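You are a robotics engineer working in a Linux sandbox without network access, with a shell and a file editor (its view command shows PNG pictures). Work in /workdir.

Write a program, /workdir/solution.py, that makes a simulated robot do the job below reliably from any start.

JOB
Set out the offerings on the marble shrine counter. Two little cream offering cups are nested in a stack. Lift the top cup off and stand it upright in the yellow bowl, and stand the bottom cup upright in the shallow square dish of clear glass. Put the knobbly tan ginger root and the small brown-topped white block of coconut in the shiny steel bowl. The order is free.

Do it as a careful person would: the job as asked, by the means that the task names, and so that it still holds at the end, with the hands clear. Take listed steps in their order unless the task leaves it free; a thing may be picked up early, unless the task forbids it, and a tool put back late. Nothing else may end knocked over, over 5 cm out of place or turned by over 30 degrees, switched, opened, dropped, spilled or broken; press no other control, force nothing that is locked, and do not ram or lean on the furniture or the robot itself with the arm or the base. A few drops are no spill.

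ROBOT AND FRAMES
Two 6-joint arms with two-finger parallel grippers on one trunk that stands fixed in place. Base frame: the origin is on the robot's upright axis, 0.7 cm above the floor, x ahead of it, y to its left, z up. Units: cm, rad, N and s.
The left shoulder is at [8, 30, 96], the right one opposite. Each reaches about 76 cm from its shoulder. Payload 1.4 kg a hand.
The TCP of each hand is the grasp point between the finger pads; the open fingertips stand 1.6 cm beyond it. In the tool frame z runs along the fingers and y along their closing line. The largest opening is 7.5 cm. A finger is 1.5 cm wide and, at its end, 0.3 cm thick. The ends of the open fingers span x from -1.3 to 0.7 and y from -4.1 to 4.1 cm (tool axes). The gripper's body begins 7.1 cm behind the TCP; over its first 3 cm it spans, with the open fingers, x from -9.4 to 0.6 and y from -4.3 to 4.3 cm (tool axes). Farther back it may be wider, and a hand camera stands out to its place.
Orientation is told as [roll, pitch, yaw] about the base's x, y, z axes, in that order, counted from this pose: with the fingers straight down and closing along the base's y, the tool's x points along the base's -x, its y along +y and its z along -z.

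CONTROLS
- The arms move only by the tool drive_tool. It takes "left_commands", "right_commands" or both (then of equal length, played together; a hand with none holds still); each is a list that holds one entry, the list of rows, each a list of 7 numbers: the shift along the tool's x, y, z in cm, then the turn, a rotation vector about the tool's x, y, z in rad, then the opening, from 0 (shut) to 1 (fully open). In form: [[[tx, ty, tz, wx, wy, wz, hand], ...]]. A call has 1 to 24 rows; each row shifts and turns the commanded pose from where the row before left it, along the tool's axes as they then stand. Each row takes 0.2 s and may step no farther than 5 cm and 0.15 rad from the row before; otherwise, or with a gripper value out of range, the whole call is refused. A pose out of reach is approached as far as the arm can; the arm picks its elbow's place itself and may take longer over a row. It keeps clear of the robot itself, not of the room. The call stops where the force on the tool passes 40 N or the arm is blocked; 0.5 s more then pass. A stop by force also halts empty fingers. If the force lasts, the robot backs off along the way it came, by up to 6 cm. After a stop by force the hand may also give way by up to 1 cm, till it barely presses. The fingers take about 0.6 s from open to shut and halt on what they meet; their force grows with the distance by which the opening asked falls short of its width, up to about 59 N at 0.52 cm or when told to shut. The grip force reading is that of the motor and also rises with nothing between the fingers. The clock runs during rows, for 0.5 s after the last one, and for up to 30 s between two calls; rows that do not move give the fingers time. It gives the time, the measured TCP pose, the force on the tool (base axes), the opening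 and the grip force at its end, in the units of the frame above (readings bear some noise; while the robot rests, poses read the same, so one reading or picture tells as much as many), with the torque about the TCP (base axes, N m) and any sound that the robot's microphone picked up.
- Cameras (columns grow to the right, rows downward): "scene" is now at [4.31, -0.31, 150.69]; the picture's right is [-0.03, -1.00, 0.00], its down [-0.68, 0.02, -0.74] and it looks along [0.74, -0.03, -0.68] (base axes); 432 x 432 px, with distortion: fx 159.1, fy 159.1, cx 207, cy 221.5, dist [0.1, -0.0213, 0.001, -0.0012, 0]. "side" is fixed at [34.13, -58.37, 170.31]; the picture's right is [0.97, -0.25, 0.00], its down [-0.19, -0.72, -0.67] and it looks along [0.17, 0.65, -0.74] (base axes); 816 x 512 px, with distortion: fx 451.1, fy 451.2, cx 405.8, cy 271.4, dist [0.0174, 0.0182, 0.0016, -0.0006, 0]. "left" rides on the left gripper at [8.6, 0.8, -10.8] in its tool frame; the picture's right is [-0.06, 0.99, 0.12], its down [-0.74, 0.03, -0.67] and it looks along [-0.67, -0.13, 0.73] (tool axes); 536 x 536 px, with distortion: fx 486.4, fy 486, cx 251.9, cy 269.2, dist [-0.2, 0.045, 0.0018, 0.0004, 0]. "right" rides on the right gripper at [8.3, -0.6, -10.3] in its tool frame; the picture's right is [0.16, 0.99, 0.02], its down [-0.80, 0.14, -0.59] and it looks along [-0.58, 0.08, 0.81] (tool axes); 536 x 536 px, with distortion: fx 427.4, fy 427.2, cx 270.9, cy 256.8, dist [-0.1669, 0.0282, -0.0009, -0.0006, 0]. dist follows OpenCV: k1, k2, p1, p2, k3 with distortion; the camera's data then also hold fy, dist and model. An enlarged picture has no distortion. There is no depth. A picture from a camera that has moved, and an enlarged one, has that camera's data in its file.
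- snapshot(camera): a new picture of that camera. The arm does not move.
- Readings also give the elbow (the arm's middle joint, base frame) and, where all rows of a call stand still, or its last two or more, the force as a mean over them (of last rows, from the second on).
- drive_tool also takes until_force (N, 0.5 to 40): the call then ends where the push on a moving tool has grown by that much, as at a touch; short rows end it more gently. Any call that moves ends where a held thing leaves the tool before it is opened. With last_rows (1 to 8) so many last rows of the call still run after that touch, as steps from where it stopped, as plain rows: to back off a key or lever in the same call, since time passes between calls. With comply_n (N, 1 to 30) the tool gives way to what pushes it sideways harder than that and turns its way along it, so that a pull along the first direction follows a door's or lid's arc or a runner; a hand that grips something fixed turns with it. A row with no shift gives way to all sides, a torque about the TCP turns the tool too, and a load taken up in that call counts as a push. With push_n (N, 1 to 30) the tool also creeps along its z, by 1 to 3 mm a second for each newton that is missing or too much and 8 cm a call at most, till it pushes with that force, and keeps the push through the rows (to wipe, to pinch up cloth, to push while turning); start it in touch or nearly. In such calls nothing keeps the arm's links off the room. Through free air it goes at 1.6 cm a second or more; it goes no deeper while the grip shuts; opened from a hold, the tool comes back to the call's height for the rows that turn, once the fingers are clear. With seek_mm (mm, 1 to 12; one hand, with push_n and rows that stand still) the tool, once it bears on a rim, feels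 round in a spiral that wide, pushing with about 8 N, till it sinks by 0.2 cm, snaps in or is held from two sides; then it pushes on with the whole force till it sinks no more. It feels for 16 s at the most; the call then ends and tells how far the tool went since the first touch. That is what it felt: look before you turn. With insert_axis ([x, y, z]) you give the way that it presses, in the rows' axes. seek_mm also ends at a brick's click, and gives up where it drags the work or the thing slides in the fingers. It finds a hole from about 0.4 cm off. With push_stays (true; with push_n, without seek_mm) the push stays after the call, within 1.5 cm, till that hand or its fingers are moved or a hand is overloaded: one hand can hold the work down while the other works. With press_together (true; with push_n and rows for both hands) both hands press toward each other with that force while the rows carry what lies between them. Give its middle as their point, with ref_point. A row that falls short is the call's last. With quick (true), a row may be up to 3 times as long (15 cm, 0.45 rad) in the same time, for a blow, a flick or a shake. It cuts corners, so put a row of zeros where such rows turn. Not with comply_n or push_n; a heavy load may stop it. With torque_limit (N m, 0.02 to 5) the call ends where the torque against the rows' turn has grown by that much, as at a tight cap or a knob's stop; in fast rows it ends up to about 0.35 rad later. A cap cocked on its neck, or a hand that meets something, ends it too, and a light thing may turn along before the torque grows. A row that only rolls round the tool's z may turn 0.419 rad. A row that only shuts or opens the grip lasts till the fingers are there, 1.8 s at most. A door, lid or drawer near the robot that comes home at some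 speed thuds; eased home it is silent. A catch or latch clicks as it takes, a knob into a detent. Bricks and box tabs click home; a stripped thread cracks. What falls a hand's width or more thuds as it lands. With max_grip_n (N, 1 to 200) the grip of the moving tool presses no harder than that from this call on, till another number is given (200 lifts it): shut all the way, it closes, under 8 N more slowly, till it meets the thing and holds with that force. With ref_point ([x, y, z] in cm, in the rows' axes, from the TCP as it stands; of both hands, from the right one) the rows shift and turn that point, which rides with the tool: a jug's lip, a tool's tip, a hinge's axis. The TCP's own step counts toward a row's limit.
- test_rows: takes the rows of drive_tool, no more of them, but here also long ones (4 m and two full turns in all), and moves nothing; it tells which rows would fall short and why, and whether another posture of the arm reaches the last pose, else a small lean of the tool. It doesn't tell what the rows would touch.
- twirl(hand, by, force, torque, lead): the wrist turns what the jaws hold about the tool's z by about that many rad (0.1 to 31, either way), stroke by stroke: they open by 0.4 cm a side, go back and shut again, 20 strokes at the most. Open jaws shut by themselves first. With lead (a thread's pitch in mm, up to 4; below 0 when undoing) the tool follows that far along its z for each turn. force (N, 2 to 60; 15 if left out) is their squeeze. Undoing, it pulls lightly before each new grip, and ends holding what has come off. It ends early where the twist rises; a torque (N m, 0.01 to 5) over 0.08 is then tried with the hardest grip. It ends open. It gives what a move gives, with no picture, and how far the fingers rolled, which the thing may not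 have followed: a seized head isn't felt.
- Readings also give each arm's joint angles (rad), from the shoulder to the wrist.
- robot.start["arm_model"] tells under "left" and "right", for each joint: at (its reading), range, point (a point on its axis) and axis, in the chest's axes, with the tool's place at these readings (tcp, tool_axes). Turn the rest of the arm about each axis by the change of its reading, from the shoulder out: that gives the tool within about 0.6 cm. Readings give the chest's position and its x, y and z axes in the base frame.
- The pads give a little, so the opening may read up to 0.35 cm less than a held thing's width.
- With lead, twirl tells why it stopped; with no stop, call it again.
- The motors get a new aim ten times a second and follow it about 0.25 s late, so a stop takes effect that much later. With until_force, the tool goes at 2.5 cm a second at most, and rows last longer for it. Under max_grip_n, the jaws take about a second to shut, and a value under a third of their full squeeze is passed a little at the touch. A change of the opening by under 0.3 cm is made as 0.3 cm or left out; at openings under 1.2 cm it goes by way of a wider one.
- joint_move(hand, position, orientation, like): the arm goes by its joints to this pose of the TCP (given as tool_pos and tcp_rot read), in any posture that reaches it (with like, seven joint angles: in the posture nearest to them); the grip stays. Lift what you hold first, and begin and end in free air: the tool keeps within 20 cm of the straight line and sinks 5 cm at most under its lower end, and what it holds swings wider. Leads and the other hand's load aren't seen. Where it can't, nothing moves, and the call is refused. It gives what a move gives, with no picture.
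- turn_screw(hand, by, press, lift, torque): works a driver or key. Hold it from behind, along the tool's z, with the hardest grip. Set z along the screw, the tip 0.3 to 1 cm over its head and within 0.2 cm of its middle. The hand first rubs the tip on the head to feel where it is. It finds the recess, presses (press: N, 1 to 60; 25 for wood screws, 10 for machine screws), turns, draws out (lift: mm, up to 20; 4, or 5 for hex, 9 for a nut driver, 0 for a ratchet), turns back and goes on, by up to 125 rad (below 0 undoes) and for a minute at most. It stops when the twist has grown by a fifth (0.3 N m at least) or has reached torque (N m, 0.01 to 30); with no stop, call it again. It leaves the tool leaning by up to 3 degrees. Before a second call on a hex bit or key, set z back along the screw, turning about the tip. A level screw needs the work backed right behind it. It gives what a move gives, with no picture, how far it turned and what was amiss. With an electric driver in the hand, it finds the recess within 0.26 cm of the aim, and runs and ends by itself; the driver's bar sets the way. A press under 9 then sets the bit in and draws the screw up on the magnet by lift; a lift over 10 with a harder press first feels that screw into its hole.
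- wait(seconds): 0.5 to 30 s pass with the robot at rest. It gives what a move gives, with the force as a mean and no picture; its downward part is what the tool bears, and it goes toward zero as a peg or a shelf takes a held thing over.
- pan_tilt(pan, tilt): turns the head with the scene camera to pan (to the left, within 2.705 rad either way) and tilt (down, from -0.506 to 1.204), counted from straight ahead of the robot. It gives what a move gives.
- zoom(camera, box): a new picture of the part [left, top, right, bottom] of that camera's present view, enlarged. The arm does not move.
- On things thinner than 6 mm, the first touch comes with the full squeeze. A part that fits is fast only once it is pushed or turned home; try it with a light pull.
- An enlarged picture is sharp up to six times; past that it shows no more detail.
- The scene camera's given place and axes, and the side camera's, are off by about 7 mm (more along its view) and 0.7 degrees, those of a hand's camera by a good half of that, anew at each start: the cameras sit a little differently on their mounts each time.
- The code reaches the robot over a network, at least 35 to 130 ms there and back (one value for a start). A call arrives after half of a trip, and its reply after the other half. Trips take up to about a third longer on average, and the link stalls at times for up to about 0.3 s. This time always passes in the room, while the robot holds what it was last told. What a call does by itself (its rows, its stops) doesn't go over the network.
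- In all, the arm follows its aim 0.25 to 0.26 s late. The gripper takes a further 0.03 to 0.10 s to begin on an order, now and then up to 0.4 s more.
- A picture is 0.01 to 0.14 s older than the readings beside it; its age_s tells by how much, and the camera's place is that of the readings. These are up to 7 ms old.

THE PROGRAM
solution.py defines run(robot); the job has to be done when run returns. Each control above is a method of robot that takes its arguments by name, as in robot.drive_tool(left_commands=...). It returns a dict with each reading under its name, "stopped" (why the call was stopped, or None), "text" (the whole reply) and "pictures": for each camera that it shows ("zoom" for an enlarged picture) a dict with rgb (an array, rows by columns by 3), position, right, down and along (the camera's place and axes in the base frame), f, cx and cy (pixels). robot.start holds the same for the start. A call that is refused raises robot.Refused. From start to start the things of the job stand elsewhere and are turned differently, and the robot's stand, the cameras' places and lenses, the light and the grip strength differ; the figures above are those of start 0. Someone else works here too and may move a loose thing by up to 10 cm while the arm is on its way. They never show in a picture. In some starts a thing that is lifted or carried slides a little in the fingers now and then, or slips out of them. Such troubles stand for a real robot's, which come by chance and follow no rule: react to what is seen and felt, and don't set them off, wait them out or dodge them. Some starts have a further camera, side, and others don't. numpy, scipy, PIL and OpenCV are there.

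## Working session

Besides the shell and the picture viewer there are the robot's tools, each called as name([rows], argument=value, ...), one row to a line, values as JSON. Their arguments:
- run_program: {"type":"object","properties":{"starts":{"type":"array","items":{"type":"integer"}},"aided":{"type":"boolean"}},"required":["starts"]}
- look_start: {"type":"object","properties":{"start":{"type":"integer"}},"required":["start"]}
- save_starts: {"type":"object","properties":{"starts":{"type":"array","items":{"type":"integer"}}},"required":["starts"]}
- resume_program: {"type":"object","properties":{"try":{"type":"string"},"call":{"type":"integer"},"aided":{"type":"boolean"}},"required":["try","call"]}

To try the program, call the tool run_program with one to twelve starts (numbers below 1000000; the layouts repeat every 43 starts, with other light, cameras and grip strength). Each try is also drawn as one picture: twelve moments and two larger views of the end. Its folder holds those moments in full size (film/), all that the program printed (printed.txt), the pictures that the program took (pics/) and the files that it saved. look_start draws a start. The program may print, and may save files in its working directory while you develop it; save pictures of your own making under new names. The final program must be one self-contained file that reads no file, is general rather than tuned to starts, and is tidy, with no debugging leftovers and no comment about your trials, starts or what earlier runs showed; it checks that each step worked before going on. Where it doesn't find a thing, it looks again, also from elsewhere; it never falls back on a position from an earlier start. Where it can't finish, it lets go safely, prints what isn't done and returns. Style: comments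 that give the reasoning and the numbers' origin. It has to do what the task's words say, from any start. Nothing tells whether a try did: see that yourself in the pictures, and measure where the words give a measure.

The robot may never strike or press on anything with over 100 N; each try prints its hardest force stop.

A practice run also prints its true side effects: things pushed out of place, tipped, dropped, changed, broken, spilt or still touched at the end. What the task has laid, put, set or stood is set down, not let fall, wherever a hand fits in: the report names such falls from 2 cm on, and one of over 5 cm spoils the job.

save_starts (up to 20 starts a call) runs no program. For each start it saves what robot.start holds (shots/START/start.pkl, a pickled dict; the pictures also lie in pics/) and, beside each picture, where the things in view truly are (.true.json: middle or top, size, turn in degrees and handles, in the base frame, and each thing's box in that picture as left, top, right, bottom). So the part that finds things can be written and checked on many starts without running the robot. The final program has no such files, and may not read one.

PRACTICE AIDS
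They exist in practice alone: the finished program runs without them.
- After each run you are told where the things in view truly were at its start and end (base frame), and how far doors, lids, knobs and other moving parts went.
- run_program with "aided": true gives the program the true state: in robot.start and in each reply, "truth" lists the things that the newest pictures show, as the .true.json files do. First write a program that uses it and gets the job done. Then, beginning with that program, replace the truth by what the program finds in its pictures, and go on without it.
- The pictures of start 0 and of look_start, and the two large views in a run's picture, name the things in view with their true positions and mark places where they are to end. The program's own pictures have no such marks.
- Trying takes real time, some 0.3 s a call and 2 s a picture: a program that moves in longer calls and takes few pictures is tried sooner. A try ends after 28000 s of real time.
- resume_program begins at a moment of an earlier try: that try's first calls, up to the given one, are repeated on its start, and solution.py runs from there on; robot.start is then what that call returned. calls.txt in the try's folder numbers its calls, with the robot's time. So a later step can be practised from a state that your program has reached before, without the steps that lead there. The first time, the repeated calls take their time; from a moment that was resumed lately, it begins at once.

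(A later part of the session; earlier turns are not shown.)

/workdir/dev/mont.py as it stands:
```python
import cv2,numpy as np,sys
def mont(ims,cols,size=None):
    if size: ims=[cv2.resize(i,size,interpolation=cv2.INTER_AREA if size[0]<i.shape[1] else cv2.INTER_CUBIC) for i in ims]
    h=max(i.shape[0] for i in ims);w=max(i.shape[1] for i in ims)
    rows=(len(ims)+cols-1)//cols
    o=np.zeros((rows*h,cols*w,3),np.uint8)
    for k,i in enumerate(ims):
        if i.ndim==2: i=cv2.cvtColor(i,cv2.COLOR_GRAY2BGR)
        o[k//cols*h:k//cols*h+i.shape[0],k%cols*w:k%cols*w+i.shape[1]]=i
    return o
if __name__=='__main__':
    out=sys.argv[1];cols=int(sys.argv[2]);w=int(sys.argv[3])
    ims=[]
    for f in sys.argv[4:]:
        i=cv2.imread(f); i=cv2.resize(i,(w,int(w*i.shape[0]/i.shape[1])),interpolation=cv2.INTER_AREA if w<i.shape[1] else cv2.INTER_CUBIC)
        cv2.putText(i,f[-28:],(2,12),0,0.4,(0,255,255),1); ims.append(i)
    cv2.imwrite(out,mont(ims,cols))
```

```bash
cd /workdir/runs; cut -c1-170 012_start3/log.txt | head -40
```

```text
  8    9.6 survey z 95.2 front 47.3 back 85.8 | yellow [ 70.  -17.2  95.2] 0.81 | steel [71.6  2.  95.2] 0.74 | glass [ 56.2 -41.1  95.2] 0.58 | coconut [55.  26.5 95.2] 
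  8    9.6 transfer left stack reach 60 none 0.1s
  8    9.6 transfer right stack reach 52 1.33 grasp 0.10 yaw 24 tilt 58 4.70 land yaw 11 tilt 55 fall 0.07 0.2s
 10   20.3   look r reg [-1.35 -0.78 -0.34] [-2.91  1.05  1.67]
 10   20.3   confirm top cup 0.62 [-0.06 -0.02 -0.02]
 10   20.3 transfer right stack reach 52 2.65 grasp 0.15 yaw 24 tilt 62 4.70 land yaw 11 tilt 59 fall 0.32 0.2s
 12   23.2   look r reg [-1.32 -0.85 -0.47] [-3.    1.    1.48]
 12   23.2   confirm top cup 0.65 [-0.02  0.04 -0.04]
 15   26.8   settle [ 0.1   0.   -0.06] trim [-6  3 -7 -2  6 -1] F [1.8, 1.7, 0.7]
 16   26.8   look r reg [-1.24 -0.82 -0.44] [-2.8   1.07  1.51]
 16   26.8   confirm top cup 0.65 [ 0.2   0.04 -0.03]
 17   29.6   grip 0.00 -> 4.60 14.20
 20   32.1   settle [ 0.    0.01 -0.09] trim [ -5  -8 -11 -16   4   1] F [0.8, 1.0, -2.3]
 22   35.7   look r reg [-1.31 -0.78 -0.46] [-2.81  1.02  1.38] held [ 1.46 -0.12  1.42] lean 10 0.40
 22   35.7    part 0.68 [-0.24 -0.12 -0.  ]
 22   35.7    part 0.12 [-0.28 -0.02 -0.15]
 24   37.8   look r reg [-1.21 -0.79 -0.42] [-2.7   1.02  1.45] held [1.76 0.04 1.23] lean 6 0.72
 26   40.2   look r reg [-1.51 -0.99 -0.83] [-3.54  0.11  2.2 ] held [1.78 0.01 1.26] lean 8 0.79
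 26   40.2   confirm yellow 0.73 [-0.04 -0.05 -0.04]
 28   43.0   look r NOREG [-1.51 -0.99 -0.78] [-3.54  0.11  2.2 ] held [1.58 0.07 1.35] lean 11 0.67
 28   43.0   confirm yellow 0.73 [0.22 0.82 0.16]
 31   47.1   settle [ 0.03 -0.1   0.09] trim [ -3 -14  -6  -8   3   3] F [2.8, 0.8, -2.3]
 33   48.9   settle [ 0.04 -0.07  0.24] trim [ -3 -11   6 -19   4   0] F [-8.3, -1.4, -4.1]
 35   50.2   grip 5.60 -> 5.59 0.10
 42   57.0 survey z 95.2 front 47.3 back 85.8 | yellow [ 70.1 -17.2  95.2] 0.77 | steel [71.6  2.  95.2] 0.73 | glass [ 56.2 -41.1  95.2] 0.57 | coconut [55.  26.5 95.2] 
 42   57.0 end cpu 11.63
```

```bash
cd /workdir/runs; cut -c1-170 010_start11/log.txt | head -40; grep -h transfer 010_*/log.txt | grep -v none | awk '{ $1="";$2=""; print }' | sort -k3,3 -k5,5n | awk '$6>3' | cut -c1-120; cd 010_start11;  python3 ../../dev/mont.py ../../dev/m.png 4 500 $(ls h*.jpg | tail -4)
```

```text
  8    9.7 survey z 95.7 front 53.9 back 90.1 | yellow [74.2 -7.  95.7] 0.82 | steel [69.4 14.2 95.7] 0.70 | glass [ 63.8 -27.6  95.7] 0.55 | coconut [61.9 43.3 95.7] 0.6
  8    9.7 transfer left stack reach 62 none 0.1s
  8    9.7 transfer right stack reach 62 9.14 grasp 0.21 yaw 29 tilt 66 4.70 land yaw 19 tilt 69 fall 1.57 0.1s
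 10   20.4   look r reg [ 0.56 -0.3   0.12] [ 1.86 -0.42  0.88]
 10   20.4   confirm top cup 0.63 [ 0.04  0.   -0.04]
 10   20.4 transfer right stack reach 62 8.46 grasp 0.15 yaw 29 tilt 62 4.70 land yaw 19 tilt 68 fall 1.39 0.1s
 12   23.2   look r reg [ 0.74 -0.58  0.05] [ 2.   -0.65  0.89]
 12   23.2   confirm top cup 0.62 [ 0.11  0.1  -0.07]
 19   29.9   settle [0.03 0.   0.36] trim [-1 -5  0  0 -3  0] F [4.7, 2.9, 1.6]
 20   29.9   look r reg [ 0.82 -0.57  0.18] [ 2.16 -0.32  0.76]
 20   29.9   confirm top cup 0.67 [ 0.07  0.05 -0.05]
 22   32.0   settle [ 0.04 -0.06  0.1 ] trim [  0  -2   8 -11  -7  -3] F [2.3, 0.3, 2.6]
 23   32.0   look r reg [ 0.8  -0.55  0.17] [ 2.03 -0.57  0.94]
 23   32.0   confirm top cup 0.69 [ 0.04  0.01 -0.05]
 24   34.8   grip 0.00 -> 4.52 14.00
 26   36.5   settle [-0.04 -0.09 -0.11] trim [  2  -2  -3 -17  -9   1] F [-5.6, -4.2, -3.8]
 28   40.1   look r reg [ 0.79 -0.59  0.08] [ 2.05 -0.51  0.79] held [ 1.62 -0.03  1.3 ] lean 10 0.36
 28   40.1    part 0.16 [-0.26 -0.13 -0.06]
 28   40.1    part 0.65 [-0.06 -0.12 -0.05]
 30   44.2   look r reg [ 0.81 -0.59  0.09] [ 2.08 -0.52  0.83] held [1.59 0.04 1.31] lean 10 0.42
 30   44.2    part 0.64 [-0.2  -0.17 -0.04]
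 30   44.2    part 0.14 [ 0.09 -0.1  -0.1 ]
 32   46.4   look r reg [ 0.62 -0.53  0.03] [ 1.9  -0.73  0.89] held [ 1.76 -0.01  1.25] lean 8 0.78
 32   46.4 PRINT the yellow is out of reach
 32   46.4 end cpu 9.33
  transfer left coconut reach 55 7.62 grasp 0.41 yaw -47 tilt 46 2.85 land yaw -14 tilt 66 fall 3.29 2.9s
  transfer left coconut reach 55 7.65 grasp 0.41 yaw -47 tilt 46 2.85 land yaw -14 tilt 66 fall 4.10 3.1s
  transfer left coconut reach 56 7.76 grasp 0.66 yaw 53 tilt 50 4.05 land yaw -16 tilt 70 fall 3.78 2.9s
  transfer left coconut reach 56 7.89 grasp 0.74 yaw 53 tilt 48 4.05 land yaw -31 tilt 68 fall 3.90 3.4s
  transfer left coconut reach 57 4.28 grasp 0.28 yaw 15 tilt 48 2.85 land yaw -15 tilt 58 fall 1.60 1.0s
  transfer left coconut reach 57 4.39 grasp 0.31 yaw 15 tilt 50 2.85 land yaw -15 tilt 60 fall 1.07 0.5s
  transfer left coconut reach 57 5.61 grasp 0.23 yaw 1 tilt 46 2.85 land yaw -22 tilt 61 fall 2.12 1.1s
  transfer left coconut reach 57 5.64 grasp 0.23 yaw 1 tilt 46 2.85 land yaw -22 tilt 61 fall 2.12 1.1s
  transfer left cup reach 56 4.52 grasp 0.55 yaw 6 tilt 70 4.70 land yaw -34 tilt 76 fall 0.14 0.1s
  transfer left ginger reach 48 5.66 grasp 0.35 yaw 6 tilt 58 3.00 land yaw -22 tilt 63 fall 2.74 1.9s
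  transfer left ginger reach 48 6.10 grasp 0.23 yaw 6 tilt 42 3.00 land yaw -22 tilt 62 fall 2.44 1.7s
  transfer left ginger reach 51 8.69 grasp 2.39 yaw -84 tilt 50 3.00 land yaw -16 tilt 65 fall 2.43 3.1s
  transfer left ginger reach 51 8.70 grasp 2.39 yaw -84 tilt 50 3.00 land yaw -16 tilt 65 fall 2.43 2.8s
  transfer left ginger reach 52 3.33 grasp 1.44 yaw 50 tilt 50 3.00 land yaw -66 tilt 45 fall 1.08 1.2s
  transfer left ginger reach 52 3.44 grasp 1.55 yaw 50 tilt 50 3.00 land yaw -66 tilt 45 fall 1.08 1.2s
  transfer left ginger reach 52 5.09 grasp 2.21 yaw 0 tilt 40 5.90 land yaw 21 tilt 40 fall 1.62 1.7s
  transfer left ginger reach 52 5.09 grasp 2.21 yaw 0 tilt 40 5.90 land yaw 21 tilt 40 fall 1.62 1.7s
  transfer left ginger reach 54 7.17 grasp 0.33 yaw 9 tilt 54 3.00 land yaw -14 tilt 64 fall 3.47 1.6s
  transfer left ginger reach 54 7.62 grasp 0.35 yaw 9 tilt 56 3.00 land yaw -14 tilt 66 fall 3.97 1.5s
  transfer left ginger reach 55 6.93 grasp 2.21 yaw -0 tilt 40 5.90 land yaw -15 tilt 60 fall 1.98 1.7s
  transfer left ginger reach 55 6.94 grasp 2.24 yaw -0 tilt 50 5.90 land yaw -15 tilt 60 fall 2.24 1.7s
  transfer right ginger reach 66 9.65 grasp 1.49 yaw 17 tilt 68 3.00 land yaw 26 tilt 68 fall 4.48 0.4s
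  transfer right stack reach 54 4.31 grasp 0.21 yaw 30 tilt 66 4.70 land yaw 22 tilt 63 fall 0.58 0.2s
  transfer right stack reach 54 4.86 grasp 0.18 yaw 30 tilt 64 4.70 land yaw 22 tilt 64 fall 0.75 0.2s
  transfer left stack reach 56 13.07 grasp 0.45 yaw 6 tilt 66 4.70 land yaw -13 tilt 72 fall 2.14 0.1s
  transfer left stack reach 57 14.33 grasp 0.21 yaw -28 tilt 66 4.70 land yaw -27 tilt 72 fall 2.63 0.2s
  transfer right stack reach 60 13.59 grasp 0.21 yaw 28 tilt 66 4.70 land yaw 21 tilt 72 fall 2.38 0.1s
  transfer right stack reach 60 14.11 grasp 0.27 yaw 28 tilt 70 4.70 land yaw 21 tilt 73 fall 2.82 0.1s
  transfer right stack reach 60 6.68 grasp 0.18 yaw 32 tilt 64 4.70 land yaw 22 tilt 67 fall 1.31 0.2s
  transfer right stack reach 60 8.14 grasp 0.21 yaw 32 tilt 66 4.70 land yaw 22 tilt 69 fall 1.56 0.2s
  transfer right stack reach 62 8.46 grasp 0.15 yaw 29 tilt 62 4.70 land yaw 19 tilt 68 fall 1.39 0.1s
  transfer right stack reach 62 9.14 grasp 0.21 yaw 29 tilt 66 4.70 land yaw 19 tilt 69 fall 1.57 0.1s
  transfer left stack reach 65 11.68 grasp 0.28 yaw -32 tilt 70 4.70 land yaw -29 tilt 79 fall 2.19 0.1s
```

View /workdir/dev/m.png

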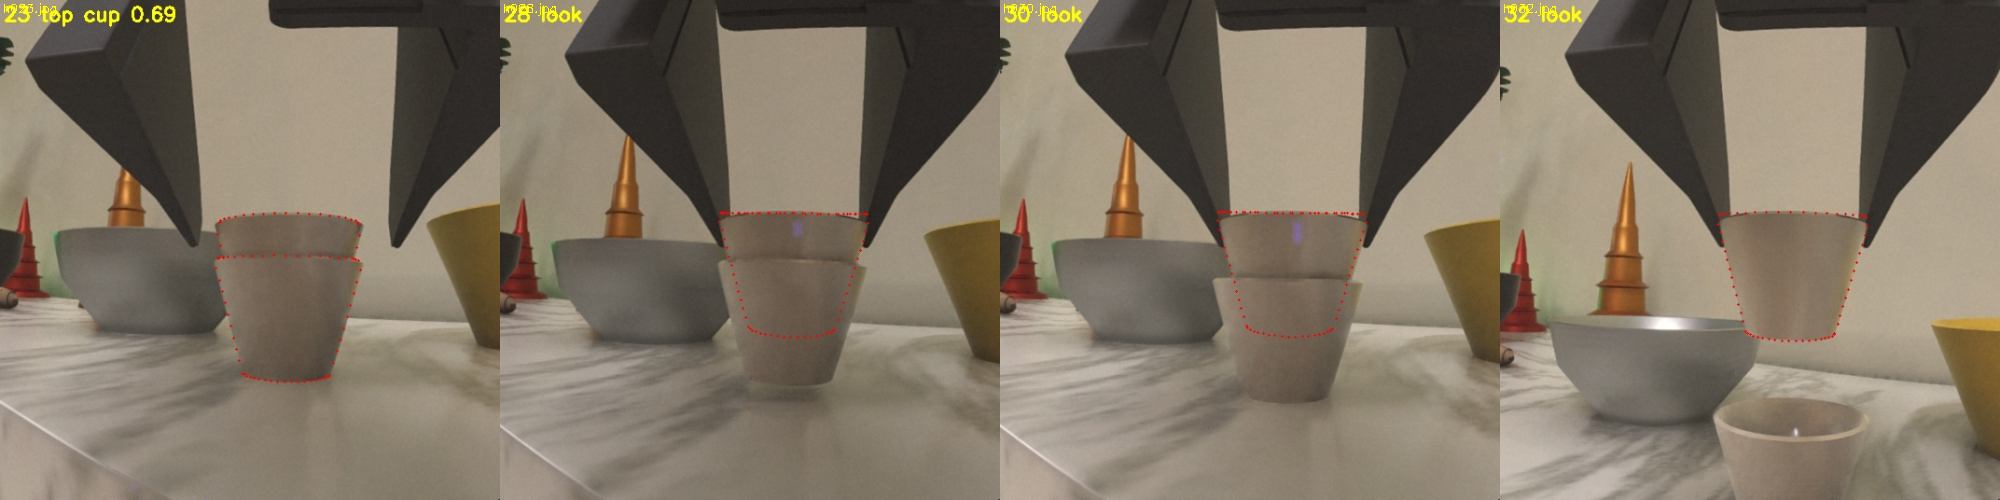

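```bash
cd /workdir/runs/009_start43; awk '$1>=70 && $1<=102' log.txt | cut -c1-150; ls h07* h08* h09* h10*| tr '\n' ' '; python3 ../../dev/mont.py ../../dev/m.png 4 450 $(ls h07[3-9].jpg h08*.jpg h09*.jpg | head -8)
```

```text
 71   97.2   look l reg [ 1.28 -0.66 -0.06] [ 1.15 -1.14 -2.89]
 71   97.2   confirm coconut 0.69 [-0.09 -0.07  0.07]
 74  100.8   settle [ 0.08  0.04 -0.06] trim [-1  9 -8  3  0 -3] F [-4.5, -1.2, -1.1]
 75  100.8   look l reg [ 1.28 -0.55 -0.06] [ 1.2  -1.29 -2.84]
 75  100.8   confirm coconut 0.65 [-0.12 -0.92  0.1 ]
 80  105.5   settle [-0.04  0.   -0.09] trim [  1 -10  -5   8   0  -3] F [-2.7, -0.7, -3.2]
 81  105.5   look l reg [ 1.26 -0.64 -0.13] [ 1.14 -0.66 -2.99]
 81  105.5   confirm coconut 0.60 [-0.73 -0.16  0.09]
 84  108.8   settle [-0.05  0.09  0.04] trim [ 2 -6 -3  3 -3  1] F [-5.5, -0.7, -1.8]
 85  108.8   look l reg [ 1.25 -0.69 -0.1 ] [ 0.97 -0.9  -2.95]
 85  108.8   confirm coconut 0.69 [-0.68 -0.09  0.15]
 86  112.4   grip 0.00 -> 3.98 15.50
 88  114.2   look l reg [ 1.31 -0.64 -0.17] [ 1.11 -1.   -2.92] held [0.67 0.13 0.85] lean 1 0.80
 90  117.7   look l reg [ 1.22 -0.45 -0.18] [ 0.92 -0.18 -2.61] held [0.52 0.11 1.01] lean 9 0.81
 90  117.7   confirm steel 0.69 [ 0.11 -0.02 -0.07]
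 92  120.3   look l NOREG [ 1.22 -0.45 -0.12] [ 0.92 -0.18 -2.61] held [0.5  0.05 1.07] lean 2 0.83
 92  120.3   confirm steel 0.75 [-0.01 -0.09  0.06]
 94  123.6 TRUTH moved steel [66.1, 13.5, 97.1] [66.3, 13.2, 97.5]
 95  124.4 TRUTH moved steel [66.3, 13.2, 97.5] [67.1, 13.0, 97.5]
 95  124.4   settle [ 0.49 -0.06 -0.04] trim [ 2  8 14 -7  0  0] F [6.0, -1.6, 4.9]
 96  125.8 TRUTH moved steel [67.1, 13.0, 97.5] [67.6, 12.9, 97.1]
 97  126.6   settle [ 0.23 -0.05  0.28] trim [ 1 16 -6 20  1  1] F [-0.2, 0.4, 2.7]
 99  128.0 TRUTH moved steel [67.6, 12.9, 97.1] [67.3, 12.9, 97.3]
 99  128.0   grip 4.98 -> 4.97 0.20
h071.jpg h075.jpg h081.jpg h085.jpg h088.jpg h090.jpg h092.jpg h109.jpg 
```

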